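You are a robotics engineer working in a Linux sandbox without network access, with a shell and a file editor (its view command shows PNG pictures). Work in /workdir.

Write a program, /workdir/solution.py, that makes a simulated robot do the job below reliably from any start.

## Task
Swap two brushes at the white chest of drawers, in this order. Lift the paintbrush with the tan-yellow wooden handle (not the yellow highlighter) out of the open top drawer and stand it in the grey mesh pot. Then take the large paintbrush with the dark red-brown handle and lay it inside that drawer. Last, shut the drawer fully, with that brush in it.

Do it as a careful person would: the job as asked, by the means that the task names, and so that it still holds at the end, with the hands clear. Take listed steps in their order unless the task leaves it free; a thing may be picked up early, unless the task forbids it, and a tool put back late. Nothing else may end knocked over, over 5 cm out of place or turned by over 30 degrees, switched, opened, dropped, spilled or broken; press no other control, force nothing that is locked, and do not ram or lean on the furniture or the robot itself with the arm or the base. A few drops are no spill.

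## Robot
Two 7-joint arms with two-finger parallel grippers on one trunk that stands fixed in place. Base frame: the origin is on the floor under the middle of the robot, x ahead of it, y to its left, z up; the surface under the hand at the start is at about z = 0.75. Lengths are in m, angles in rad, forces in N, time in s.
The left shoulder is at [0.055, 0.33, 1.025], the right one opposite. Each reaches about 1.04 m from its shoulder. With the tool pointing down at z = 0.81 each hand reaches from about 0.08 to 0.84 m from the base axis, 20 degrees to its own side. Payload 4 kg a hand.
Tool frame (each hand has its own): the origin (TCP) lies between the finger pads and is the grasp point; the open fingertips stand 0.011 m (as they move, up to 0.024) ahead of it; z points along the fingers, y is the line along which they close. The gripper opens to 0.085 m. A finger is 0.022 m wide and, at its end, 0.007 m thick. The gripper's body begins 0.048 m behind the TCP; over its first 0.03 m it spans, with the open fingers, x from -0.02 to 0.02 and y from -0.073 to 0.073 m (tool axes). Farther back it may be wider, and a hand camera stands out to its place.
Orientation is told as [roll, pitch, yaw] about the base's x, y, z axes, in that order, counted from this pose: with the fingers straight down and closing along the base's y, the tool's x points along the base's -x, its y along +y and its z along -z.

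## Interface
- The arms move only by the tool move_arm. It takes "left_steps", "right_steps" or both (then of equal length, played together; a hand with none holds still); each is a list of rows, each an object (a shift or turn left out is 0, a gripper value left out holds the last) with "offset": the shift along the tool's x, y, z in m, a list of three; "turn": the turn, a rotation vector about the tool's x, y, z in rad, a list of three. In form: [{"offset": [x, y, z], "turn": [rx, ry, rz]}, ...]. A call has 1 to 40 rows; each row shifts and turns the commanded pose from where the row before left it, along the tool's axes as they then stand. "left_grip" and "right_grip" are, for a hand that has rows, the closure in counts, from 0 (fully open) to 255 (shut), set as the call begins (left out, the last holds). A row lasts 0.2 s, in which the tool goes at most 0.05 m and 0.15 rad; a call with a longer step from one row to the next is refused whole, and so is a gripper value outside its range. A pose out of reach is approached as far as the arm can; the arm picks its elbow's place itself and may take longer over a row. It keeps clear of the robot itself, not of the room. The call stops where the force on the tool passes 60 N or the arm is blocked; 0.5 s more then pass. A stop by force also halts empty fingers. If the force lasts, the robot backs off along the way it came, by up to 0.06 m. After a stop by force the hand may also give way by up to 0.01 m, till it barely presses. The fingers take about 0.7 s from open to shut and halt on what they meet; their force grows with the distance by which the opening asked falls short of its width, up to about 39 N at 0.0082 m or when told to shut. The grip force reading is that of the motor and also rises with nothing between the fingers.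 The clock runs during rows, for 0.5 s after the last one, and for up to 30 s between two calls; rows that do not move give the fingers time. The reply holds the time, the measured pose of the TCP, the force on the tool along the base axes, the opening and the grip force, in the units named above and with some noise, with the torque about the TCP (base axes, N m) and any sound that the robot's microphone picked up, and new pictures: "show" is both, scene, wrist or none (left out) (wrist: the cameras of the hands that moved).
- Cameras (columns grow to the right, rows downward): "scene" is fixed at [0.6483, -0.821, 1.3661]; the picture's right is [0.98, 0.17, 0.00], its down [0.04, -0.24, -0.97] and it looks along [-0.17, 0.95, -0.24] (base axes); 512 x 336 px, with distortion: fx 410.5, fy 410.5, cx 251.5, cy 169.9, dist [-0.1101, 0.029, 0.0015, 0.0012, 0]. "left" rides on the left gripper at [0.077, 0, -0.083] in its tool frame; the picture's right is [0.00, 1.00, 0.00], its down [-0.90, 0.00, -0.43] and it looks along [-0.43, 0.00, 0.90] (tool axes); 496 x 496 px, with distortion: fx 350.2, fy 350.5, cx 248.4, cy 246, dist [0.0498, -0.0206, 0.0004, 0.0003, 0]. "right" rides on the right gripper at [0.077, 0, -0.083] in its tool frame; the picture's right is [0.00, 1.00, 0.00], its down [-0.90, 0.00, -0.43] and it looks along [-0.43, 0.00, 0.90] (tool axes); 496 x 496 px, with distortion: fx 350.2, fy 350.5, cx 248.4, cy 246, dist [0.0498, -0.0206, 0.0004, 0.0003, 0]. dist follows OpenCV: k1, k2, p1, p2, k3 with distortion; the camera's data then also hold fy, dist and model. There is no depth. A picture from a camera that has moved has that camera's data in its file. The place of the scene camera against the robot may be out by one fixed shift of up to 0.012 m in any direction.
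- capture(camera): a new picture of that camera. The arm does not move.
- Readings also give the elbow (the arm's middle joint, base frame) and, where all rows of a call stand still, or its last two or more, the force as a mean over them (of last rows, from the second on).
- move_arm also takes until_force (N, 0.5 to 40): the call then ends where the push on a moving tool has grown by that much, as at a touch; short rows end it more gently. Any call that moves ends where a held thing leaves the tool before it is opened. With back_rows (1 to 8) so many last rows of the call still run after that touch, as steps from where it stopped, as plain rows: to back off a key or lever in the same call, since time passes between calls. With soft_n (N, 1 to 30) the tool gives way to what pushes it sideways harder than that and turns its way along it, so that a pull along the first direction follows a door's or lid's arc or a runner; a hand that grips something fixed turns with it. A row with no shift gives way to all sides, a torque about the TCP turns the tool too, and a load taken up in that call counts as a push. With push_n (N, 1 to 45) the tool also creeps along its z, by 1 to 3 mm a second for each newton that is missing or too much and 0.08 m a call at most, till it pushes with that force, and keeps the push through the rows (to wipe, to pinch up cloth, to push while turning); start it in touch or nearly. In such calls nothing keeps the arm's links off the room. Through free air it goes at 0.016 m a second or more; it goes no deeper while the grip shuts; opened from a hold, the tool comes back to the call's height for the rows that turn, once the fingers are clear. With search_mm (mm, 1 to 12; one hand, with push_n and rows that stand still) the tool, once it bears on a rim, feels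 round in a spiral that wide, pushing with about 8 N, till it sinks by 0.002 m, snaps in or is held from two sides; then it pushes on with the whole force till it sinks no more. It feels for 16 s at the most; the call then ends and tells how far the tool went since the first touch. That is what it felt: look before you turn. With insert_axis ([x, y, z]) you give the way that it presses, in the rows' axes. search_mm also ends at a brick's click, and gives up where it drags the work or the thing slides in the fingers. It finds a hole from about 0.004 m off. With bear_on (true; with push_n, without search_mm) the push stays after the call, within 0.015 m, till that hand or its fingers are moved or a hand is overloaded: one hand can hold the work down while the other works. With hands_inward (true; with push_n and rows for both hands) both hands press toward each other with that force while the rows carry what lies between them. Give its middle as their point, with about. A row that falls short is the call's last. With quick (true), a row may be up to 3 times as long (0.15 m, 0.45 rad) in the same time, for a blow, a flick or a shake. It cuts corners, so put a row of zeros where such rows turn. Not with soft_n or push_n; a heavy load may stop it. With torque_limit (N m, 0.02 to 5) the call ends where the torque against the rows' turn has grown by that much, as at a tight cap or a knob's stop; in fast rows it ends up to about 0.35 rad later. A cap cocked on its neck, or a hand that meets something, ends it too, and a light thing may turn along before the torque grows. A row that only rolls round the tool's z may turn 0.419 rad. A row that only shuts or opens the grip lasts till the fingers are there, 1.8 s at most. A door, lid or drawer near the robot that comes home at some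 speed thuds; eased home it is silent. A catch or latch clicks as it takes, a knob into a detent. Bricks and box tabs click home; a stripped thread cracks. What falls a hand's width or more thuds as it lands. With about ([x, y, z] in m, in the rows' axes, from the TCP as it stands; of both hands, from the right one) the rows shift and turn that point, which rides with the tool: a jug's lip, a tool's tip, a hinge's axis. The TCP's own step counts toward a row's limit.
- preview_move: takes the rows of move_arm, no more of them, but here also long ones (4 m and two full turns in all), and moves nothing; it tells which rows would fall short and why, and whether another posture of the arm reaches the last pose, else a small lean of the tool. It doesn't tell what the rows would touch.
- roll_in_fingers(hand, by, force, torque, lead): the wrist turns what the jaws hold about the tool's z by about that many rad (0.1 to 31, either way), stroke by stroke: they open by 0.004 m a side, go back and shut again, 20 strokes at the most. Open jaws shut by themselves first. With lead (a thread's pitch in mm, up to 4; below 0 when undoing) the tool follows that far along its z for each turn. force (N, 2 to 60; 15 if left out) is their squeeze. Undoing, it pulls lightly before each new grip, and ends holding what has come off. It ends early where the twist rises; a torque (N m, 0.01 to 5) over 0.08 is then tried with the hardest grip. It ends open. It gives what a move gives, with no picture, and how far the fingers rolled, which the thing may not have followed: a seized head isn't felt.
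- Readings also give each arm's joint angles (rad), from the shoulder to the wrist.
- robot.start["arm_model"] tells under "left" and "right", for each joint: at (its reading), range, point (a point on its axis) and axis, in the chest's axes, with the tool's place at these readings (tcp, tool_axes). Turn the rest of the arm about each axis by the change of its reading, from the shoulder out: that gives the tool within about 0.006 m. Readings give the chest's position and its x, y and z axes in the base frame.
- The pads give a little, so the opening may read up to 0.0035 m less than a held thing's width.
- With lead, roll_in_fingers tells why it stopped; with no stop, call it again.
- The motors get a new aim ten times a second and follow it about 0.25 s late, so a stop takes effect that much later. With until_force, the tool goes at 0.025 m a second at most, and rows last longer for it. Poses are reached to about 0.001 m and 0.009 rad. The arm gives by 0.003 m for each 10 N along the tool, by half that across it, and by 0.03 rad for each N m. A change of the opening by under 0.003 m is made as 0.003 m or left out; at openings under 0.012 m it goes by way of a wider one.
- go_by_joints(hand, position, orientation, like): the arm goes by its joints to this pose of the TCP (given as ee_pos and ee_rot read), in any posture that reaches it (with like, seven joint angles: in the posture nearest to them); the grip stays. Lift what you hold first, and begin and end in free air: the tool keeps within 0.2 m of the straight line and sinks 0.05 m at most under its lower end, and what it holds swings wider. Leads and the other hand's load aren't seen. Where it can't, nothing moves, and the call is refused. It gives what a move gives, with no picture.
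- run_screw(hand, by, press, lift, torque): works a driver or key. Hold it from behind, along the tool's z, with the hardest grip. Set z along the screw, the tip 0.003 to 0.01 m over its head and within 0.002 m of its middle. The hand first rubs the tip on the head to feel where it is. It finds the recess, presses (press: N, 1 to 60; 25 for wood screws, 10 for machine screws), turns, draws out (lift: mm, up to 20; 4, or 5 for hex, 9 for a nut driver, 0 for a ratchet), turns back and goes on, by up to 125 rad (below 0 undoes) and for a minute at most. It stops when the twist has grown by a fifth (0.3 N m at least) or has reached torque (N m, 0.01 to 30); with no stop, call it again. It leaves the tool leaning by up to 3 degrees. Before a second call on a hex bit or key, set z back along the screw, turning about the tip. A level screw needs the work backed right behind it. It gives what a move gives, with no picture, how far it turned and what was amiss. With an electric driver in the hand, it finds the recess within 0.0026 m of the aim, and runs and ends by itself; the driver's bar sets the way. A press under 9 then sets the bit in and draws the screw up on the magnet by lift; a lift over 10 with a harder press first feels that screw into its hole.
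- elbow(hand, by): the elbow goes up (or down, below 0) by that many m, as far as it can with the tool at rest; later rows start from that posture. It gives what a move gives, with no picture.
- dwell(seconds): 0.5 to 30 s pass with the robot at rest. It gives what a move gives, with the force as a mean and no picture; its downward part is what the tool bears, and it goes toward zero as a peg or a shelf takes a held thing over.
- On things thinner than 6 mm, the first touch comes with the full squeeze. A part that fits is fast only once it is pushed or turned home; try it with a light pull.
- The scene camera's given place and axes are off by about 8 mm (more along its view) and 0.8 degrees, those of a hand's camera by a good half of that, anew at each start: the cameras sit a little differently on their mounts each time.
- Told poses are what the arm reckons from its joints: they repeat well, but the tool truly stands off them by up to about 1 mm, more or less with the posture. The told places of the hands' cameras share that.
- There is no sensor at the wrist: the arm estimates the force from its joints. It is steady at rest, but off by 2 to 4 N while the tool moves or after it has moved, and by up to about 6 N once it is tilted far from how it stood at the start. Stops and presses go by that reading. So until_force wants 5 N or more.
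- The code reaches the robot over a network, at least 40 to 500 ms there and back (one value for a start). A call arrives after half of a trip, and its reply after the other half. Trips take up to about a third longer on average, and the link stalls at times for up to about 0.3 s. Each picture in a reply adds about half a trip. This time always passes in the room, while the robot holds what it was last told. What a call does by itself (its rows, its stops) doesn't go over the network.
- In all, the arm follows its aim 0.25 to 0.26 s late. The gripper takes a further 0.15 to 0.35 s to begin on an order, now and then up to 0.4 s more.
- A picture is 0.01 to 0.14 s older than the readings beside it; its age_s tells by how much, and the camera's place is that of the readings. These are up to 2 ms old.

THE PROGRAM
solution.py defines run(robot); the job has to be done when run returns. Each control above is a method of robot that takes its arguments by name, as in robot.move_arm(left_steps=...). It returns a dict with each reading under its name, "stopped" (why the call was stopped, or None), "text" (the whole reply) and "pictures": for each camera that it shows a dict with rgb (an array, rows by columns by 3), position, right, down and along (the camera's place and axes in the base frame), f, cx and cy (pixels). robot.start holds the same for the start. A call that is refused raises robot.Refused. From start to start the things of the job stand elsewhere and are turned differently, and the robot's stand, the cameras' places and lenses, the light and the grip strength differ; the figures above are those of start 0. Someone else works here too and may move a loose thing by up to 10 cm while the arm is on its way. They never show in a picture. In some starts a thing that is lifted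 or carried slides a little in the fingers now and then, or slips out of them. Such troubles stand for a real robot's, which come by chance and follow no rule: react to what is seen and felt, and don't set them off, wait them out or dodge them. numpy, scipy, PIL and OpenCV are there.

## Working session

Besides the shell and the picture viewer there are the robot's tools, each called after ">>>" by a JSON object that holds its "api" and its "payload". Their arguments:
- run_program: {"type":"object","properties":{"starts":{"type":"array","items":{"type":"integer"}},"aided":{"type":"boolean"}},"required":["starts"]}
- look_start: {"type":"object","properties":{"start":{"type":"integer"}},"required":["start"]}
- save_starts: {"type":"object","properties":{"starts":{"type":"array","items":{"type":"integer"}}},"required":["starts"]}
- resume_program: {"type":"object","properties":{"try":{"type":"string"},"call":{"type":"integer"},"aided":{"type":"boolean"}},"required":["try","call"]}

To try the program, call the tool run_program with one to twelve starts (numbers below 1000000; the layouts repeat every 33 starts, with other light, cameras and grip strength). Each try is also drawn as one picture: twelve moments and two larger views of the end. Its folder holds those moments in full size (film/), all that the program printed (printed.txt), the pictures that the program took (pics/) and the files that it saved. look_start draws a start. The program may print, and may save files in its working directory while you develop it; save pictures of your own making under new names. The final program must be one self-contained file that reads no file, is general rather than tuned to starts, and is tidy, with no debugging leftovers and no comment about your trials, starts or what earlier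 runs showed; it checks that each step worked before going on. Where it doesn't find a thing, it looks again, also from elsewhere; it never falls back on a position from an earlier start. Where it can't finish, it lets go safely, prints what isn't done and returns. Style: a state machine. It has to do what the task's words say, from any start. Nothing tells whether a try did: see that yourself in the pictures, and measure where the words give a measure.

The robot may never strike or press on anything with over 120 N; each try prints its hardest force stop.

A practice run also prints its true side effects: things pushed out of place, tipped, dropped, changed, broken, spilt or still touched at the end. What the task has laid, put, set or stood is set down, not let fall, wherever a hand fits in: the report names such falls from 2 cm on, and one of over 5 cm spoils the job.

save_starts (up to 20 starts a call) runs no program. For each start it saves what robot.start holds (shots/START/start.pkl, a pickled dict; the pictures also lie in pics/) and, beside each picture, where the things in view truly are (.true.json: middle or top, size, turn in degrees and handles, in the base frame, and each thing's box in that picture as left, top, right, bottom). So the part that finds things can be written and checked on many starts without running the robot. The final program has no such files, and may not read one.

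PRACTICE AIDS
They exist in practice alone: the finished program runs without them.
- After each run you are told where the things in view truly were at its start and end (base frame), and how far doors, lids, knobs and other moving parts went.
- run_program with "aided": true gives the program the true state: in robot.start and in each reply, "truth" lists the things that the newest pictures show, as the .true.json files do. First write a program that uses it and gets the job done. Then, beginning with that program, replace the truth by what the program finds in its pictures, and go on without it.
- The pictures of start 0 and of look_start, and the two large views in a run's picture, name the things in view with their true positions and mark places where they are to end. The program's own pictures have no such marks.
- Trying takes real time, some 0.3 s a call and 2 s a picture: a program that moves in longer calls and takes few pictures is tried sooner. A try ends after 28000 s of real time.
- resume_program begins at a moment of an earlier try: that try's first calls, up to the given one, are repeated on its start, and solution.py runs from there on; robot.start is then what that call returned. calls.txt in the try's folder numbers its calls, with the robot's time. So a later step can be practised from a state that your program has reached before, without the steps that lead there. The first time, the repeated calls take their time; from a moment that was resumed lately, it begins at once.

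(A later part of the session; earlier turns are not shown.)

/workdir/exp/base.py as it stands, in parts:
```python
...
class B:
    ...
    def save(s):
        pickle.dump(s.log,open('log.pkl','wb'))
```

>>> {"api": "run_program", "payload": {"starts": [20,21,22,23,24,25,26,27,28,29,30,31]}}

```text
start 20: the program ran to its end; ended at 262 s after 174 calls; force stops 0; side effects: none; picture: runs/032_start20/film.png
truly, at the start (base frame, m): mop paintbrush middle [0.51, 0.234, 0.775], turned -2.0 degrees; brush pot middle [0.765, 0.15, 0.999], turned -90.0 degrees; large round paintbrush middle [0.675, 0.048, 0.955], turned -90.0 degrees; top supply chest drawer inside top [0.539, 0.25, 0.769], turned -90.0 degrees; top supply chest drawer middle [0.478, 0.25, 0.81], slid to 0.3 (shut 0.0, open 0.343)
truly, at the end (base frame, m): mop paintbrush middle [0.788, 0.148, 1.037], turned -17.0 degrees; brush pot middle [0.765, 0.15, 0.999], turned -90.0 degrees; top supply chest drawer middle [0.778, 0.25, 0.81], slid to -0.0 (shut 0.0, open 0.343); spare rose paint pan middle [0.71, 0.27, 0.955], turned -72.0 degrees; spare sap green paint pan middle [0.71, 0.31, 0.955], turned -82.0 degrees; spare lemon yellow paint pan middle [0.71, 0.35, 0.955], turned -92.0 degrees; spare cerulean paint pan middle [0.71, 0.39, 0.955], turned -102.0 degrees
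truly, parts that move: top supply chest drawer slides from 0 (shut) to 343 (open) mm: 300 at the start, -0 to 300 on the way, -0 at the end
Could not lay the brush in the drawer: stopped in row 6 (left hand): the held thing left the tool; the commanded pose is now the measured one.
The red-brown brush has slipped out of the fingers.
The job is done.

start 21: the program ran to its end; ended at 268 s after 175 calls; force stops 0; side effects: none; picture: runs/032_start21/film.png
truly, at the start (base frame, m): mop paintbrush middle [0.51, 0.234, 0.775], turned -2.0 degrees; brush pot middle [0.765, 0.15, 0.999], turned -90.0 degrees; large round paintbrush middle [0.675, 0.048, 0.955], turned -90.0 degrees; top supply chest drawer inside top [0.539, 0.25, 0.769], turned -90.0 degrees; top supply chest drawer middle [0.478, 0.25, 0.81], slid to 0.3 (shut 0.0, open 0.343)
truly, at the end (base frame, m): mop paintbrush middle [0.786, 0.14, 1.037], turned -17.0 degrees; brush pot middle [0.766, 0.15, 0.999], turned -90.0 degrees; top supply chest drawer middle [0.778, 0.25, 0.81], slid to -0.0 (shut 0.0, open 0.343); spare rose paint pan middle [0.71, 0.27, 0.955], turned -72.0 degrees; spare sap green paint pan middle [0.71, 0.31, 0.955], turned -82.0 degrees; spare lemon yellow paint pan middle [0.71, 0.35, 0.955], turned -92.0 degrees; spare cerulean paint pan middle [0.71, 0.39, 0.955], turned -102.0 degrees
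truly, parts that move: top supply chest drawer slides from 0 (shut) to 343 (open) mm: 300 at the start, -0 to 300 on the way, -0 at the end
Could not see how the brush sits in the fingers: stopped in row 5 (left hand): the held thing left the tool; the commanded pose is now the measured one.
The red-brown brush has slipped out of the fingers.
The job is done.

start 22: the program ran to its end; ended at 294 s after 163 calls; force stops 0; side effects: none; picture: runs/032_start22/film.png
truly, at the start (base frame, m): mop paintbrush middle [0.51, 0.234, 0.775], turned -2.0 degrees; brush pot middle [0.765, 0.15, 0.999], turned -90.0 degrees; large round paintbrush middle [0.675, 0.048, 0.955], turned -90.0 degrees; top supply chest drawer inside top [0.539, 0.25, 0.769], turned -90.0 degrees; top supply chest drawer middle [0.478, 0.25, 0.81], slid to 0.3 (shut 0.0, open 0.343)
truly, at the end (base frame, m): mop paintbrush middle [0.786, 0.136, 1.037], turned -15.0 degrees; brush pot middle [0.766, 0.148, 0.999], turned -90.0 degrees; top supply chest drawer middle [0.778, 0.25, 0.81], slid to -0.0 (shut 0.0, open 0.343); spare rose paint pan middle [0.71, 0.27, 0.955], turned -72.0 degrees; spare sap green paint pan middle [0.71, 0.31, 0.955], turned -82.0 degrees; spare lemon yellow paint pan middle [0.71, 0.35, 0.955], turned -92.0 degrees
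truly, parts that move: top supply chest drawer slides from 0 (shut) to 343 (open) mm: 300 at the start, -0 to 300 on the way, -0 at the end
Could not stand the brush in the pot: the fingers are empty.
The tan brush has slipped out of the fingers.
The job is done.

start 23: the program ran to its end; ended at 268 s after 139 calls; force stops 0; side effects: none; picture: runs/032_start23/film.png
truly, at the start (base frame, m): mop paintbrush middle [0.51, 0.234, 0.775], turned -2.0 degrees; brush pot middle [0.765, 0.15, 0.999], turned -90.0 degrees; large round paintbrush middle [0.675, 0.049, 0.955], turned -90.0 degrees; top supply chest drawer inside top [0.539, 0.25, 0.769], turned -90.0 degrees; top supply chest drawer middle [0.478, 0.25, 0.81], slid to 0.3 (shut 0.0, open 0.343)
truly, at the end (base frame, m): mop paintbrush middle [0.785, 0.137, 1.037], turned -16.0 degrees; brush pot middle [0.766, 0.15, 0.999], turned -90.0 degrees; top supply chest drawer middle [0.778, 0.25, 0.81], slid to 0.0 (shut 0.0, open 0.343); spare rose paint pan middle [0.71, 0.27, 0.955], turned -72.0 degrees; spare sap green paint pan middle [0.71, 0.31, 0.955], turned -82.0 degrees; spare lemon yellow paint pan middle [0.71, 0.35, 0.955], turned -92.0 degrees
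truly, parts that move: top supply chest drawer slides from 0 (shut) to 343 (open) mm: 300 at the start, -0 to 300 on the way, 0 at the end
The job is done.

start 24: the program ran to its end; ended at 347 s after 176 calls; force stops 0; side effects: none; picture: runs/032_start24/film.png
truly, at the start (base frame, m): mop paintbrush middle [0.51, 0.234, 0.775], turned -2.0 degrees; brush pot middle [0.765, 0.15, 0.999], turned -90.0 degrees; large round paintbrush middle [0.675, 0.048, 0.955], turned -90.0 degrees; top supply chest drawer inside top [0.539, 0.25, 0.769], turned -90.0 degrees; top supply chest drawer middle [0.478, 0.25, 0.81], slid to 0.3 (shut 0.0, open 0.343)
truly, at the end (base frame, m): mop paintbrush middle [0.786, 0.142, 1.037], turned -15.0 degrees; brush pot middle [0.766, 0.15, 0.999], turned -90.0 degrees; top supply chest drawer middle [0.778, 0.25, 0.81], slid to -0.0 (shut 0.0, open 0.343); spare rose paint pan middle [0.71, 0.27, 0.955], turned -72.0 degrees; spare sap green paint pan middle [0.71, 0.31, 0.955], turned -82.0 degrees; spare lemon yellow paint pan middle [0.71, 0.35, 0.955], turned -92.0 degrees
truly, parts that move: top supply chest drawer slides from 0 (shut) to 343 (open) mm: 300 at the start, -0 to 300 on the way, -0 at the end
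Could not lay the brush in the drawer: stopped in row 6 (left hand): the held thing left the tool; the commanded pose is now the measured one.
The red-brown brush has slipped out of the fingers.
The job is done.

start 25: the program ran to its end; ended at 246 s after 139 calls; force stops 0; side effects: none; picture: runs/032_start25/film.png
truly, at the start (base frame, m): mop paintbrush middle [0.51, 0.234, 0.775], turned -2.0 degrees; brush pot middle [0.765, 0.15, 0.999], turned -90.0 degrees; large round paintbrush middle [0.675, 0.049, 0.955], turned -90.0 degrees; top supply chest drawer inside top [0.539, 0.25, 0.769], turned -90.0 degrees; top supply chest drawer middle [0.478, 0.25, 0.81], slid to 0.3 (shut 0.0, open 0.343)
truly, at the end (base frame, m): mop paintbrush middle [0.787, 0.145, 1.037], turned -14.0 degrees; brush pot middle [0.766, 0.15, 0.999], turned -90.0 degrees; top supply chest drawer middle [0.778, 0.25, 0.81], slid to -0.0 (shut 0.0, open 0.343); spare rose paint pan middle [0.71, 0.27, 0.955], turned -72.0 degrees; spare sap green paint pan middle [0.71, 0.31, 0.955], turned -82.0 degrees; spare lemon yellow paint pan middle [0.71, 0.35, 0.955], turned -92.0 degrees
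truly, parts that move: top supply chest drawer slides from 0 (shut) to 343 (open) mm: 300 at the start, -0 to 300 on the way, -0 at the end
The job is done.

start 26: the program ran to its end; ended at 275 s after 145 calls; force stops 0; side effects: none; picture: runs/032_start26/film.png
truly, at the start (base frame, m): mop paintbrush middle [0.51, 0.234, 0.775], turned -2.0 degrees; brush pot middle [0.765, 0.15, 0.999], turned -90.0 degrees; large round paintbrush middle [0.675, 0.048, 0.955], turned -90.0 degrees; top supply chest drawer inside top [0.539, 0.25, 0.769], turned -90.0 degrees; top supply chest drawer middle [0.478, 0.25, 0.81], slid to 0.3 (shut 0.0, open 0.343)
truly, at the end (base frame, m): mop paintbrush middle [0.787, 0.143, 1.037], turned -13.0 degrees; brush pot middle [0.765, 0.15, 0.999], turned -90.0 degrees; top supply chest drawer middle [0.778, 0.25, 0.81], slid to -0.0 (shut 0.0, open 0.343); spare rose paint pan middle [0.71, 0.27, 0.955], turned -72.0 degrees; spare sap green paint pan middle [0.71, 0.31, 0.955], turned -82.0 degrees; spare lemon yellow paint pan middle [0.71, 0.35, 0.955], turned -92.0 degrees; spare cerulean paint pan middle [0.71, 0.39, 0.955], turned -102.0 degrees
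truly, parts that move: top supply chest drawer slides from 0 (shut) to 343 (open) mm: 300 at the start, -0 to 300 on the way, -0 at the end
The job is done.

start 27: the program ran to its end; ended at 244 s after 162 calls; force stops 0; side effects: none; picture: runs/032_start27/film.png
truly, at the start (base frame, m): mop paintbrush middle [0.51, 0.234, 0.775], turned -2.0 degrees; brush pot middle [0.765, 0.15, 0.999], turned -90.0 degrees; large round paintbrush middle [0.675, 0.048, 0.955], turned -90.0 degrees; top supply chest drawer inside top [0.539, 0.25, 0.769], turned -90.0 degrees; top supply chest drawer middle [0.478, 0.25, 0.81], slid to 0.3 (shut 0.0, open 0.343)
truly, at the end (base frame, m): mop paintbrush middle [0.787, 0.144, 1.037], turned -16.0 degrees; brush pot middle [0.766, 0.15, 0.999], turned -90.0 degrees; top supply chest drawer middle [0.778, 0.25, 0.81], slid to -0.0 (shut 0.0, open 0.343); spare rose paint pan middle [0.71, 0.27, 0.955], turned -72.0 degrees; spare sap green paint pan middle [0.71, 0.31, 0.955], turned -82.0 degrees; spare lemon yellow paint pan middle [0.71, 0.35, 0.955], turned -92.0 degrees
truly, parts that move: top supply chest drawer slides from 0 (shut) to 343 (open) mm: 300 at the start, -0 to 300 on the way, -0 at the end
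Could not pick the brush up: it is not where it was.
The job is done.

start 28: the program ran to its end; ended at 286 s after 145 calls; force stops 0; side effects: none; picture: runs/032_start28/film.png
truly, at the start (base frame, m): mop paintbrush middle [0.51, 0.234, 0.775], turned -2.0 degrees; brush pot middle [0.765, 0.15, 0.999], turned -90.0 degrees; large round paintbrush middle [0.675, 0.048, 0.955], turned -90.0 degrees; top supply chest drawer inside top [0.539, 0.25, 0.769], turned -90.0 degrees; top supply chest drawer middle [0.478, 0.25, 0.81], slid to 0.3 (shut 0.0, open 0.343)
truly, at the end (base frame, m): mop paintbrush middle [0.786, 0.14, 1.037], turned -16.0 degrees; brush pot middle [0.766, 0.15, 0.999], turned -90.0 degrees; top supply chest drawer middle [0.778, 0.25, 0.81], slid to -0.0 (shut 0.0, open 0.343); spare rose paint pan middle [0.71, 0.27, 0.955], turned -72.0 degrees; spare sap green paint pan middle [0.71, 0.31, 0.955], turned -82.0 degrees; spare lemon yellow paint pan middle [0.71, 0.35, 0.955], turned -92.0 degrees
truly, parts that move: top supply chest drawer slides from 0 (shut) to 343 (open) mm: 300 at the start, -0 to 300 on the way, -0 at the end
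The job is done.

start 29: the program ran to its end; ended at 286 s after 184 calls; force stops 0; side effects: none; picture: runs/032_start29/film.png
truly, at the start (base frame, m): mop paintbrush middle [0.51, 0.234, 0.775], turned -2.0 degrees; brush pot middle [0.765, 0.15, 0.999], turned -90.0 degrees; large round paintbrush middle [0.675, 0.048, 0.955], turned -90.0 degrees; top supply chest drawer inside top [0.539, 0.25, 0.769], turned -90.0 degrees; top supply chest drawer middle [0.478, 0.25, 0.81], slid to 0.3 (shut 0.0, open 0.343)
truly, at the end (base frame, m): mop paintbrush middle [0.789, 0.15, 1.038], turned -17.0 degrees; brush pot middle [0.766, 0.15, 0.999], turned -90.0 degrees; top supply chest drawer middle [0.778, 0.25, 0.81], slid to -0.0 (shut 0.0, open 0.343); spare rose paint pan middle [0.71, 0.27, 0.955], turned -72.0 degrees; spare sap green paint pan middle [0.71, 0.31, 0.955], turned -82.0 degrees; spare lemon yellow paint pan middle [0.71, 0.35, 0.955], turned -92.0 degrees
truly, parts that move: top supply chest drawer slides from 0 (shut) to 343 (open) mm: 300 at the start, -0 to 300 on the way, -0 at the end
Could not pick the brush up: stopped in row 8 (left hand): the held thing left the tool; the commanded pose is now the measured one.
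The tan brush has slipped out of the fingers.
Could not pick the brush up: it is not where it was.
The job is done.

start 30: the program ran to its end; ended at 246 s after 140 calls; force stops 0; side effects: none; picture: runs/032_start30/film.png
truly, at the start (base frame, m): mop paintbrush middle [0.51, 0.234, 0.775], turned -2.0 degrees; brush pot middle [0.765, 0.15, 0.999], turned -90.0 degrees; large round paintbrush middle [0.675, 0.049, 0.955], turned -90.0 degrees; top supply chest drawer inside top [0.539, 0.25, 0.769], turned -90.0 degrees; top supply chest drawer middle [0.478, 0.25, 0.81], slid to 0.3 (shut 0.0, open 0.343); ruler middle [0.535, -0.465, 0.751], turned -87.0 degrees
truly, at the end (base frame, m): mop paintbrush middle [0.786, 0.142, 1.037], turned -16.0 degrees; brush pot middle [0.765, 0.15, 0.999], turned -90.0 degrees; top supply chest drawer middle [0.778, 0.25, 0.81], slid to -0.0 (shut 0.0, open 0.343); spare rose paint pan middle [0.71, 0.27, 0.955], turned -72.0 degrees; spare sap green paint pan middle [0.71, 0.31, 0.955], turned -82.0 degrees; spare lemon yellow paint pan middle [0.71, 0.35, 0.955], turned -92.0 degrees
truly, parts that move: top supply chest drawer slides from 0 (shut) to 343 (open) mm: 300 at the start, -0 to 300 on the way, -0 at the end; second supply chest drawer slides from 0 (shut) to 343 (open) mm: 0 at the start, 0 to 0 on the way, 0 at the end
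The job is done.

start 31: the program ran to its end; ended at 218 s after 142 calls; force stops 0; side effects: none; picture: runs/032_start31/film.png
truly, at the start (base frame, m): mop paintbrush middle [0.51, 0.234, 0.775], turned -2.0 degrees; brush pot middle [0.765, 0.15, 0.999], turned -90.0 degrees; large round paintbrush middle [0.675, 0.048, 0.955], turned -90.0 degrees; top supply chest drawer inside top [0.539, 0.25, 0.769], turned -90.0 degrees; top supply chest drawer middle [0.478, 0.25, 0.81], slid to 0.3 (shut 0.0, open 0.343)
truly, at the end (base frame, m): mop paintbrush middle [0.785, 0.138, 1.037], turned -15.0 degrees; brush pot middle [0.766, 0.15, 0.999], turned -90.0 degrees; top supply chest drawer middle [0.778, 0.25, 0.81], slid to -0.0 (shut 0.0, open 0.343); spare rose paint pan middle [0.71, 0.27, 0.955], turned -72.0 degrees; spare sap green paint pan middle [0.71, 0.31, 0.955], turned -82.0 degrees; spare lemon yellow paint pan middle [0.71, 0.35, 0.955], turned -92.0 degrees
truly, parts that move: top supply chest drawer slides from 0 (shut) to 343 (open) mm: 300 at the start, -0 to 300 on the way, -0 at the end
The job is done.
```

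```bash
cd /workdir && ls runs/032_start20/pics | tail -8 && python - <<'E'
import glob,cv2,numpy as np
A=[];B=[]
for s in range(20,32):
    d=f'/workdir/runs/032_start{s}'
    L=sorted(glob.glob(d+'/pics/*left*.png'))
    im=cv2.resize(cv2.imread(L[-5]),(330,330),interpolation=cv2.INTER_AREA); cv2.putText(im,str(s),(4,20),0,.7,(0,255,255),2); A.append(im)
    im=cv2.imread(sorted(glob.glob(d+'/film/*.png'))[-1]); h,w=im.shape[:2]
    im=cv2.resize(im[:, int(w*.12):int(w*.95)],(380,300),interpolation=cv2.INTER_AREA); cv2.putText(im,str(s),(4,20),0,.7,(0,255,255),2); B.append(im)
for n,X in (('a',A),('b',B)): cv2.imwrite(f'/workdir/v/{n}.png',np.vstack([np.hstack(X[i:i+4]) for i in (0,4,8)]))
E
grep -il "blocked\|60 N" runs/032_start*/printed.txt; cmp solution.py runs/032_start31/solution.py && echo same file
```

```text
178_left.json
178_left.png
181_left.json
181_left.png
184_left.json
184_left.png
187_left.json
187_left.png
same file
```

View /workdir/v/a.png

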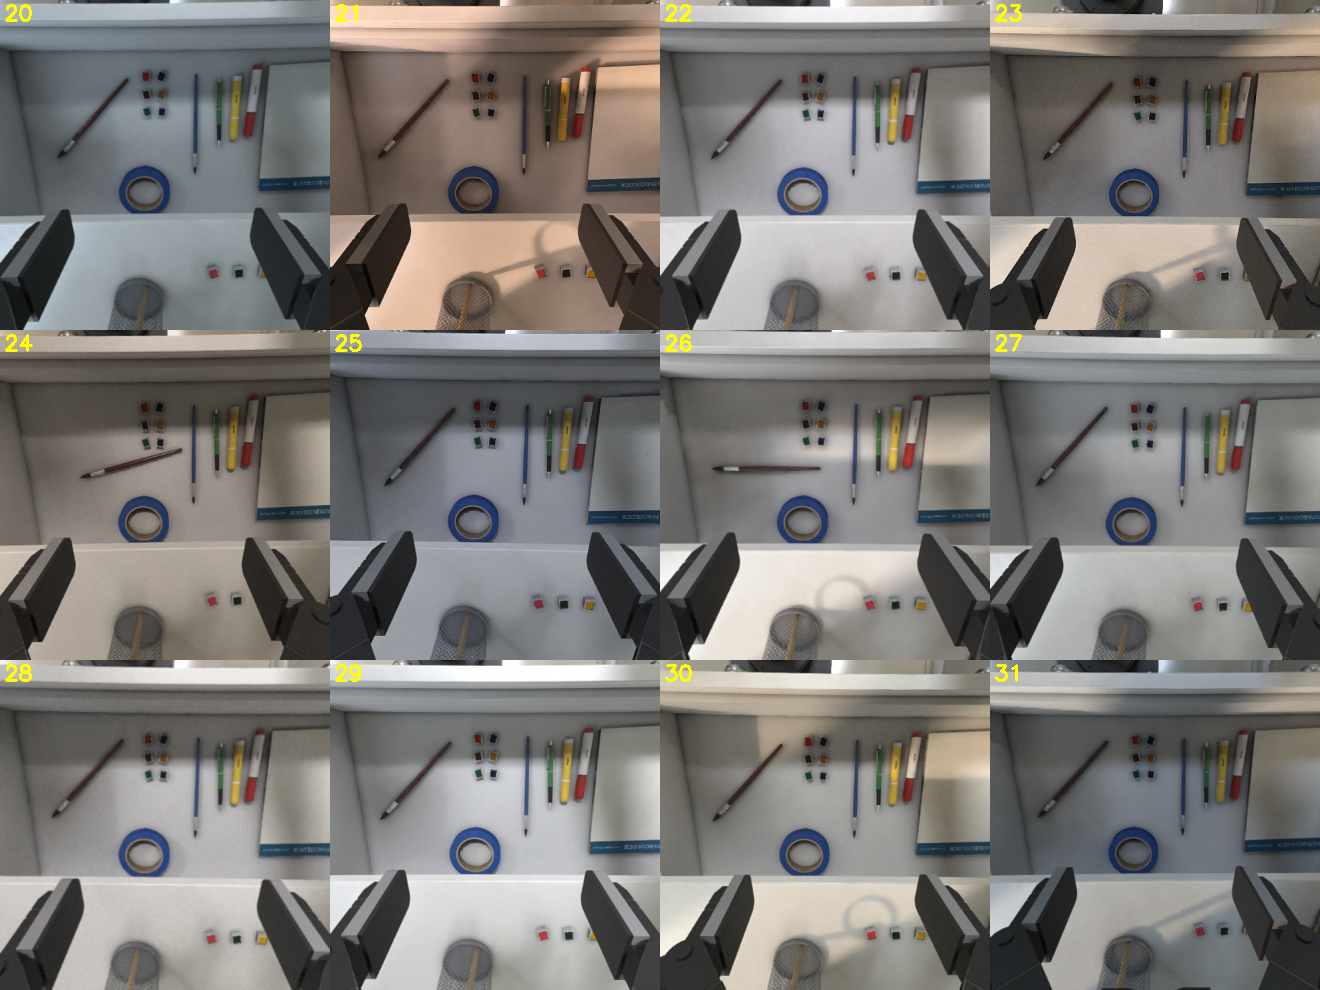

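View /workdir/v/b.png

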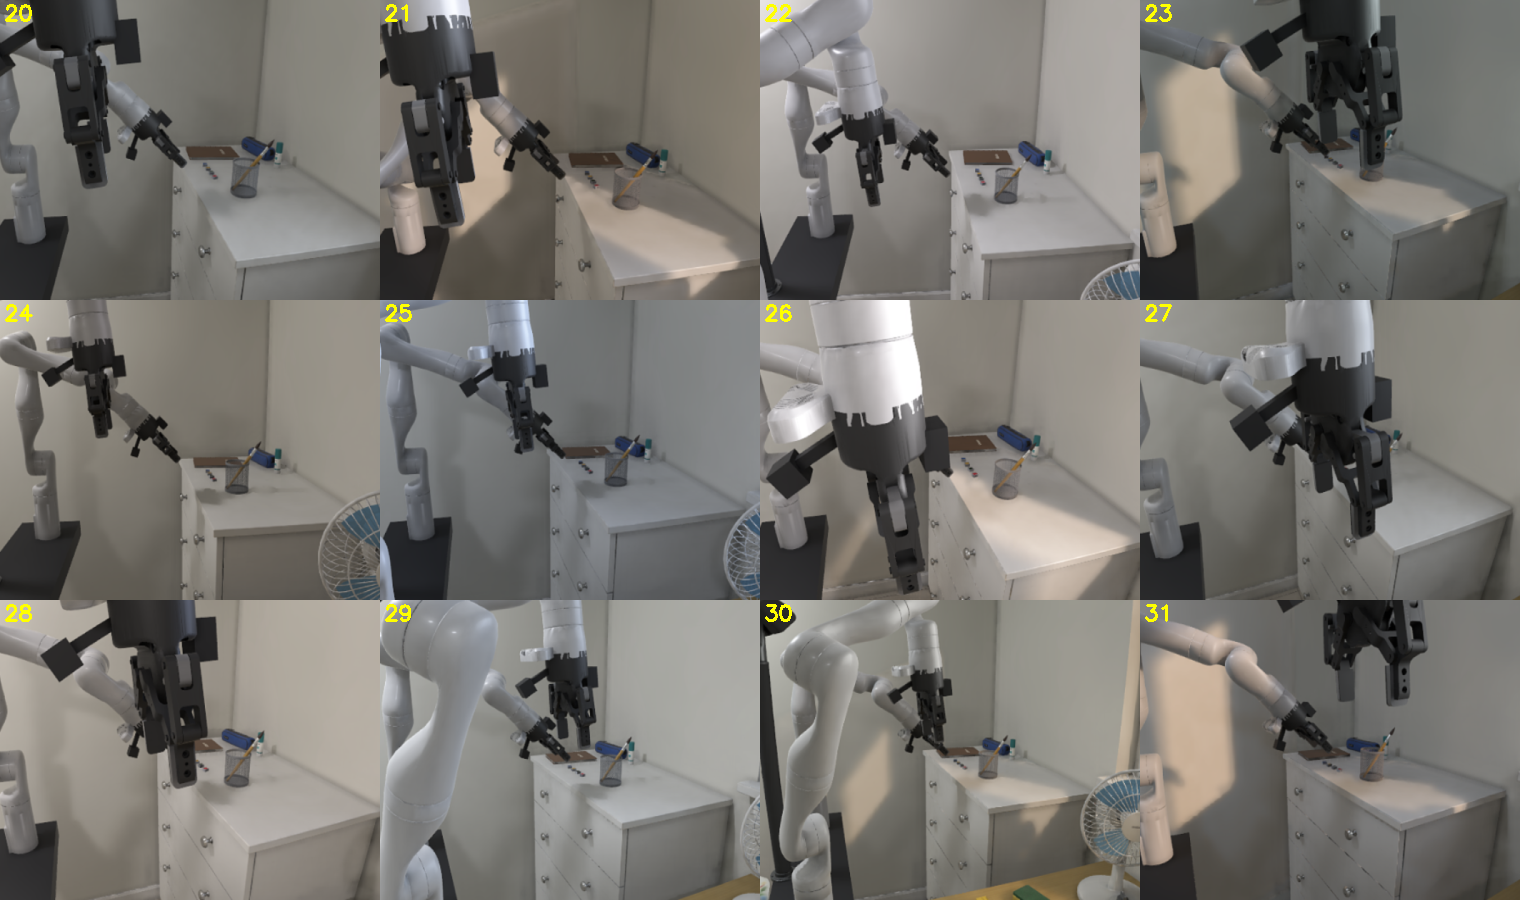

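>>> {"api": "run_program", "payload": {"starts": [32,165,166,169,172,174,177,182]}}

```text
start 32: the program ran to its end; ended at 290 s after 157 calls; force stops 0; side effects: none; picture: runs/033_start32/film.png
truly, at the start (base frame, m): mop paintbrush middle [0.51, 0.234, 0.775], turned -2.0 degrees; brush pot middle [0.765, 0.15, 0.999], turned -90.0 degrees; large round paintbrush middle [0.675, 0.048, 0.955], turned -90.0 degrees; top supply chest drawer inside top [0.539, 0.25, 0.769], turned -90.0 degrees; top supply chest drawer middle [0.478, 0.25, 0.81], slid to 0.3 (shut 0.0, open 0.343)
truly, at the end (base frame, m): mop paintbrush middle [0.787, 0.144, 1.037], turned -17.0 degrees; brush pot middle [0.766, 0.15, 0.999], turned -90.0 degrees; top supply chest drawer middle [0.778, 0.25, 0.81], slid to -0.0 (shut 0.0, open 0.343); spare rose paint pan middle [0.71, 0.27, 0.955], turned -72.0 degrees; spare sap green paint pan middle [0.71, 0.31, 0.955], turned -82.0 degrees; spare lemon yellow paint pan middle [0.71, 0.35, 0.955], turned -92.0 degrees
truly, parts that move: top supply chest drawer slides from 0 (shut) to 343 (open) mm: 300 at the start, -0 to 300 on the way, -0 at the end
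Could not pick the brush up: it is not where it was.
The job is done.

start 165: the program ran to its end; ended at 259 s after 135 calls; force stops 0; side effects: none; picture: runs/033_start165/film.png
truly, at the start (base frame, m): mop paintbrush middle [0.51, 0.334, 0.775], turned -2.0 degrees; brush pot middle [0.765, 0.25, 0.999], turned -90.0 degrees; large round paintbrush middle [0.675, 0.149, 0.955], turned -90.0 degrees; top supply chest drawer inside top [0.539, 0.35, 0.769], turned -90.0 degrees; top supply chest drawer middle [0.478, 0.35, 0.81], slid to 0.3 (shut 0.0, open 0.343); ruler middle [0.535, -0.365, 0.751], turned -87.0 degrees
truly, at the end (base frame, m): mop paintbrush middle [0.788, 0.247, 1.037], turned -8.0 degrees; brush pot middle [0.765, 0.25, 0.999], turned -90.0 degrees; top supply chest drawer middle [0.778, 0.35, 0.81], slid to -0.0 (shut 0.0, open 0.343); spare rose paint pan middle [0.71, 0.37, 0.955], turned -72.0 degrees; spare sap green paint pan middle [0.71, 0.41, 0.955], turned -82.0 degrees; spare lemon yellow paint pan middle [0.71, 0.45, 0.955], turned -92.0 degrees
truly, parts that move: top supply chest drawer slides from 0 (shut) to 343 (open) mm: 300 at the start, -0 to 300 on the way, -0 at the end; second supply chest drawer slides from 0 (shut) to 343 (open) mm: 0 at the start, 0 to 0 on the way, 0 at the end
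The job is done.

start 166: the program ran to its end; ended at 246 s after 143 calls; force stops 0; side effects: none; picture: runs/033_start166/film.png
truly, at the start (base frame, m): mop paintbrush middle [0.51, 0.184, 0.775], turned -2.0 degrees; brush pot middle [0.765, 0.1, 0.999], turned -90.0 degrees; large round paintbrush middle [0.675, -0.002, 0.955], turned -90.0 degrees; top supply chest drawer inside top [0.539, 0.2, 0.769], turned -90.0 degrees; top supply chest drawer middle [0.478, 0.2, 0.81], slid to 0.3 (shut 0.0, open 0.343)
truly, at the end (base frame, m): mop paintbrush middle [0.787, 0.094, 1.038], turned -20.0 degrees; brush pot middle [0.765, 0.1, 0.999], turned -90.0 degrees; top supply chest drawer middle [0.778, 0.2, 0.81], slid to -0.0 (shut 0.0, open 0.343); spare rose paint pan middle [0.71, 0.22, 0.955], turned -72.0 degrees; spare sap green paint pan middle [0.71, 0.26, 0.955], turned -82.0 degrees; spare lemon yellow paint pan middle [0.71, 0.3, 0.955], turned -92.0 degrees; spare cerulean paint pan middle [0.71, 0.34, 0.955], turned -102.0 degrees
truly, parts that move: top supply chest drawer slides from 0 (shut) to 343 (open) mm: 300 at the start, -0 to 300 on the way, -0 at the end
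The job is done.

start 169: the program ran to its end; ended at 378 s after 191 calls; force stops 0; side effects: none; picture: runs/033_start169/film.png
truly, at the start (base frame, m): mop paintbrush middle [0.51, 0.184, 0.775], turned -2.0 degrees; brush pot middle [0.765, 0.1, 0.999], turned -90.0 degrees; large round paintbrush middle [0.675, -0.002, 0.955], turned -90.0 degrees; top supply chest drawer inside top [0.539, 0.2, 0.769], turned -90.0 degrees; top supply chest drawer middle [0.478, 0.2, 0.81], slid to 0.3 (shut 0.0, open 0.343)
truly, at the end (base frame, m): mop paintbrush middle [0.786, 0.092, 1.037], turned -19.0 degrees; brush pot middle [0.765, 0.1, 0.999], turned -90.0 degrees; top supply chest drawer middle [0.778, 0.2, 0.81], slid to -0.0 (shut 0.0, open 0.343); spare rose paint pan middle [0.71, 0.22, 0.955], turned -72.0 degrees; spare sap green paint pan middle [0.71, 0.26, 0.955], turned -82.0 degrees; spare lemon yellow paint pan middle [0.71, 0.3, 0.955], turned -92.0 degrees
truly, parts that move: top supply chest drawer slides from 0 (shut) to 343 (open) mm: 300 at the start, -0 to 300 on the way, -0 at the end
Could not pick the brush up: stopped in row 3 (left hand): the held thing left the tool; the commanded pose is now the measured one.
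The red-brown brush has slipped out of the fingers.
Could not pick the brush up: stopped in row 3 (left hand): the held thing left the tool; the commanded pose is now the measured one.
The red-brown brush has slipped out of the fingers.
The job is done.

start 172: the program ran to its end; ended at 344 s after 194 calls; force stops 0; side effects: none; picture: runs/033_start172/film.png
truly, at the start (base frame, m): mop paintbrush middle [0.46, 0.234, 0.775], turned -2.0 degrees; brush pot middle [0.715, 0.15, 0.999], turned -90.0 degrees; large round paintbrush middle [0.625, 0.048, 0.955], turned -90.0 degrees; top supply chest drawer inside top [0.489, 0.25, 0.769], turned -90.0 degrees; top supply chest drawer middle [0.428, 0.25, 0.81], slid to 0.3 (shut 0.0, open 0.343); spare sap green paint pan middle [0.66, 0.31, 0.955], turned -82.0 degrees; spare lemon yellow paint pan middle [0.66, 0.35, 0.955], turned -92.0 degrees; spare rose paint pan middle [0.66, 0.27, 0.955], turned -72.0 degrees; spare cerulean paint pan middle [0.66, 0.39, 0.955], turned -102.0 degrees
truly, at the end (base frame, m): mop paintbrush middle [0.735, 0.139, 1.038], turned -17.0 degrees; brush pot middle [0.716, 0.15, 0.999], turned -90.0 degrees; top supply chest drawer middle [0.728, 0.25, 0.81], slid to -0.0 (shut 0.0, open 0.343); spare rose paint pan middle [0.66, 0.27, 0.955], turned -72.0 degrees; spare sap green paint pan middle [0.66, 0.31, 0.955], turned -82.0 degrees; spare lemon yellow paint pan middle [0.66, 0.35, 0.955], turned -92.0 degrees
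truly, parts that move: top supply chest drawer slides from 0 (shut) to 343 (open) mm: 300 at the start, -0 to 300 on the way, -0 at the end
Could not pick the brush up: it is not where it was.
The brush cannot be stood in the pot as it is held.
The job is done.

start 174: the program ran to its end; ended at 221 s after 141 calls; force stops 0; side effects: none; picture: runs/033_start174/film.png
truly, at the start (base frame, m): mop paintbrush middle [0.51, 0.284, 0.775], turned -2.0 degrees; brush pot middle [0.765, 0.2, 0.999], turned -90.0 degrees; large round paintbrush middle [0.675, 0.099, 0.955], turned -90.0 degrees; top supply chest drawer inside top [0.539, 0.3, 0.769], turned -90.0 degrees; top supply chest drawer middle [0.478, 0.3, 0.81], slid to 0.3 (shut 0.0, open 0.343); ruler middle [0.535, -0.415, 0.751], turned -87.0 degrees
truly, at the end (base frame, m): mop paintbrush middle [0.788, 0.198, 1.037], turned -11.0 degrees; brush pot middle [0.765, 0.2, 0.999], turned -90.0 degrees; top supply chest drawer middle [0.778, 0.3, 0.81], slid to -0.0 (shut 0.0, open 0.343); spare rose paint pan middle [0.71, 0.32, 0.955], turned -72.0 degrees; spare sap green paint pan middle [0.71, 0.36, 0.955], turned -82.0 degrees; spare lemon yellow paint pan middle [0.71, 0.4, 0.955], turned -92.0 degrees
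truly, parts that move: top supply chest drawer slides from 0 (shut) to 343 (open) mm: 300 at the start, -0 to 300 on the way, -0 at the end; second supply chest drawer slides from 0 (shut) to 343 (open) mm: 0 at the start, 0 to 0 on the way, 0 at the end
The job is done.

start 177: the program ran to its end; ended at 248 s after 143 calls; force stops 0; side effects: none; picture: runs/033_start177/film.png
truly, at the start (base frame, m): mop paintbrush middle [0.51, 0.184, 0.775], turned -2.0 degrees; brush pot middle [0.765, 0.1, 0.999], turned -90.0 degrees; large round paintbrush middle [0.675, -0.002, 0.955], turned -90.0 degrees; top supply chest drawer inside top [0.539, 0.2, 0.769], turned -90.0 degrees; top supply chest drawer middle [0.478, 0.2, 0.81], slid to 0.3 (shut 0.0, open 0.343)
truly, at the end (base frame, m): mop paintbrush middle [0.785, 0.087, 1.038], turned -22.0 degrees; brush pot middle [0.766, 0.1, 0.999], turned -90.0 degrees; top supply chest drawer middle [0.778, 0.2, 0.81], slid to -0.0 (shut 0.0, open 0.343); spare rose paint pan middle [0.71, 0.22, 0.955], turned -72.0 degrees; spare sap green paint pan middle [0.71, 0.26, 0.955], turned -82.0 degrees; spare lemon yellow paint pan middle [0.71, 0.3, 0.955], turned -92.0 degrees
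truly, parts that move: top supply chest drawer slides from 0 (shut) to 343 (open) mm: 300 at the start, -0 to 300 on the way, -0 at the end
The job is done.

start 182: the program ran to its end; ended at 248 s after 134 calls; force stops 0; side effects: none; picture: runs/033_start182/film.png
truly, at the start (base frame, m): mop paintbrush middle [0.51, 0.334, 0.775], turned -2.0 degrees; brush pot middle [0.765, 0.25, 0.999], turned -90.0 degrees; large round paintbrush middle [0.675, 0.149, 0.955], turned -90.0 degrees; top supply chest drawer inside top [0.539, 0.35, 0.769], turned -90.0 degrees; top supply chest drawer middle [0.478, 0.35, 0.81], slid to 0.3 (shut 0.0, open 0.343); ruler middle [0.535, -0.365, 0.751], turned -87.0 degrees
truly, at the end (base frame, m): mop paintbrush middle [0.788, 0.25, 1.038], turned -9.0 degrees; brush pot middle [0.765, 0.25, 0.999], turned -90.0 degrees; top supply chest drawer middle [0.778, 0.35, 0.81], slid to -0.0 (shut 0.0, open 0.343); spare rose paint pan middle [0.71, 0.37, 0.955], turned -72.0 degrees; spare sap green paint pan middle [0.71, 0.41, 0.955], turned -82.0 degrees; spare lemon yellow paint pan middle [0.71, 0.45, 0.955], turned -92.0 degrees
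truly, parts that move: top supply chest drawer slides from 0 (shut) to 343 (open) mm: 300 at the start, -0 to 300 on the way, -0 at the end; second supply chest drawer slides from 0 (shut) to 343 (open) mm: 0 at the start, 0 to 0 on the way, 0 at the end
The job is done.
```

```bash
cd /workdir && ls runs | tail -10 && ls runs/033_start32 runs/033_start32/film && ls runs/033_start32/pics | tail -12 && wc -l solution.py && grep -n "open(\|pickle\|truth\|imwrite\|\.save(" solution.py
```

```text
032_start30
032_start31
033_start165
033_start166
033_start169
033_start172
033_start174
033_start177
033_start182
033_start32
runs/033_start32:
calls.txt
film
film.png
pics
printed.txt
solution.py

runs/033_start32/film:
00_0s.png
01_31s.png
02_52s.png
03_71s.png
04_87s.png
05_108s.png
06_130s.png
07_156s.png
08_185s.png
09_218s.png
10_259s.png
11_290s.png
140_right.json
140_right.png
159_left.json
159_left.png
163_left.json
163_left.png
166_left.json
166_left.png
169_left.json
169_left.png
173_left.json
173_left.png
1655 solution.py
```

```bash
cd /workdir && for d in runs/033_*; do cmp $d/solution.py solution.py && echo same $d; done; python3 - <<'E'
import glob
from PIL import Image, ImageDraw
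ss=[32,165,166,169,172,174,177,182]
A=Image.new('RGB',(4*400,2*400)); B=Image.new('RGB',(4*480,2*315))
for i,s in enumerate(ss):
    p=sorted(glob.glob(f'runs/033_start{s}/pics/*left*.png'))[-5]
    im=Image.open(p).convert('RGB').resize((400,400)); ImageDraw.Draw(im).text((5,5),str(s),fill=(255,0,0))
    A.paste(im,((i%4)*400,(i//4)*400))
    p=sorted(glob.glob(f'runs/033_start{s}/film/*.png'))[-1]
    im=Image.open(p).convert('RGB').resize((480,315)); ImageDraw.Draw(im).text((5,5),str(s),fill=(255,0,0))
    B.paste(im,((i%4)*480,(i//4)*315))
A.save('v/a33.png'); B.save('v/b33.png')
E
for s in 32 165 166 169 172 174 177 182; do echo "== $s"; cat runs/033_start$s/printed.txt | tail -12; done
```

```text
same runs/033_start165
same runs/033_start166
same runs/033_start169
same runs/033_start172
same runs/033_start174
same runs/033_start177
same runs/033_start182
same runs/033_start32
== 32
Could not pick the brush up: it is not where it was.
The job is done.
== 165
The job is done.
== 166
The job is done.
== 169
Could not pick the brush up: stopped in row 3 (left hand): the held thing left the tool; the commanded pose is now the measured one.
The red-brown brush has slipped out of the fingers.
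Could not pick the brush up: stopped in row 3 (left hand): the held thing left the tool; the commanded pose is now the measured one.
The red-brown brush has slipped out of the fingers.
The job is done.
== 172
Could not pick the brush up: it is not where it was.
The brush cannot be stood in the pot as it is held.
The job is done.
== 174
The job is done.
== 177
The job is done.
== 182
The job is done.
```

View /workdir/v/a33.png

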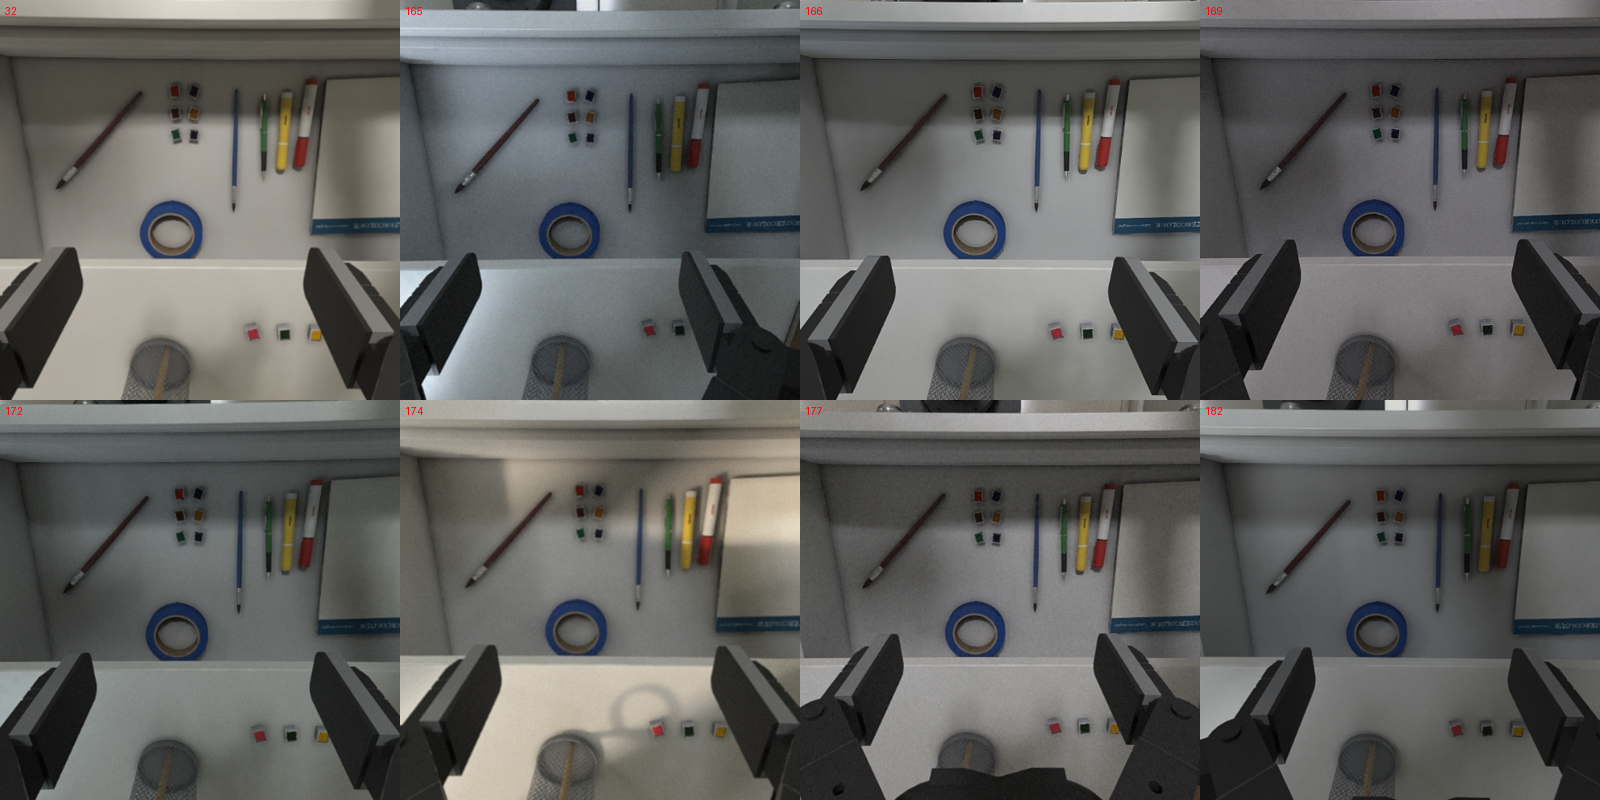

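View /workdir/v/b33.png

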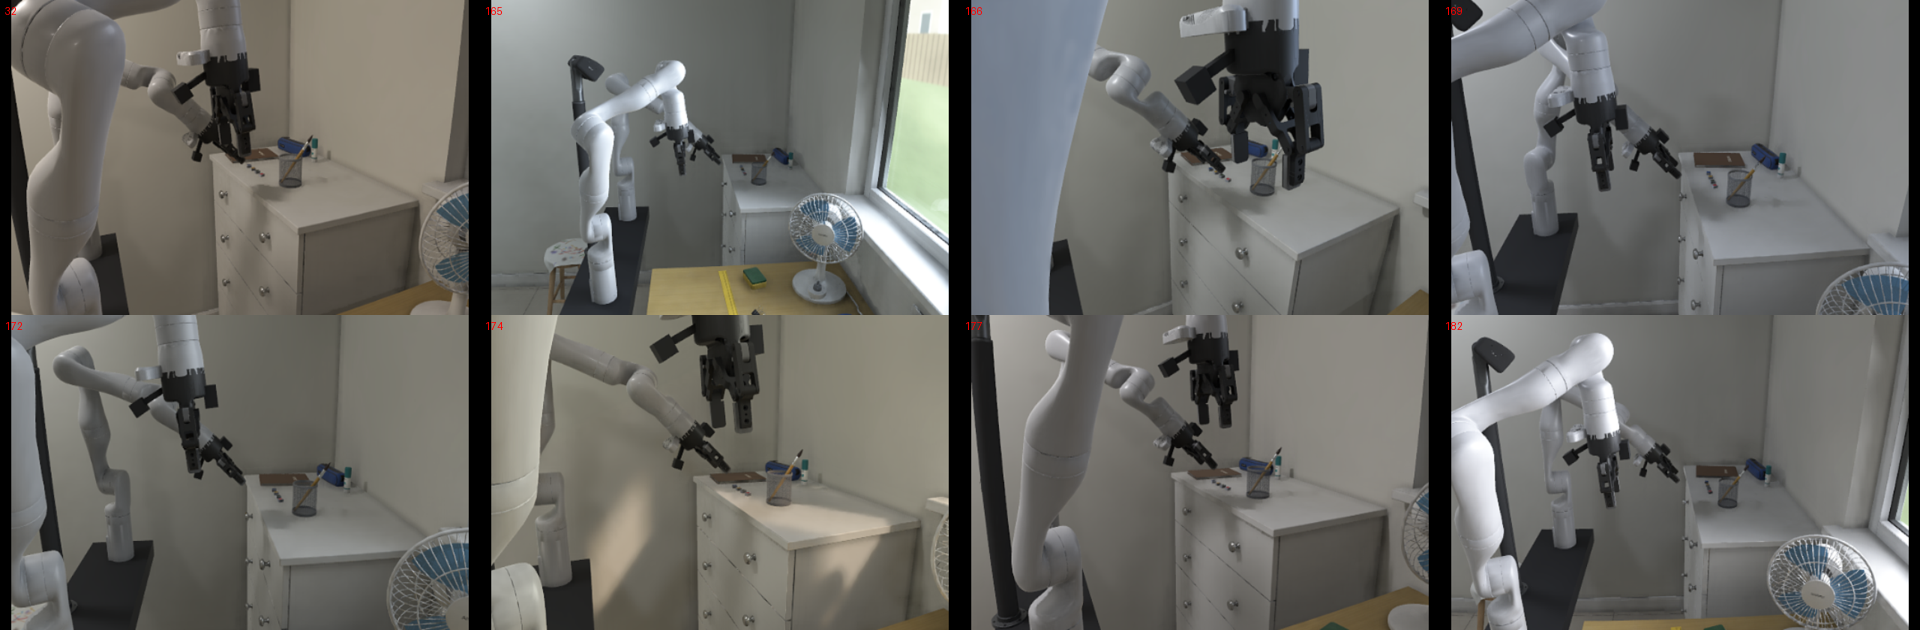

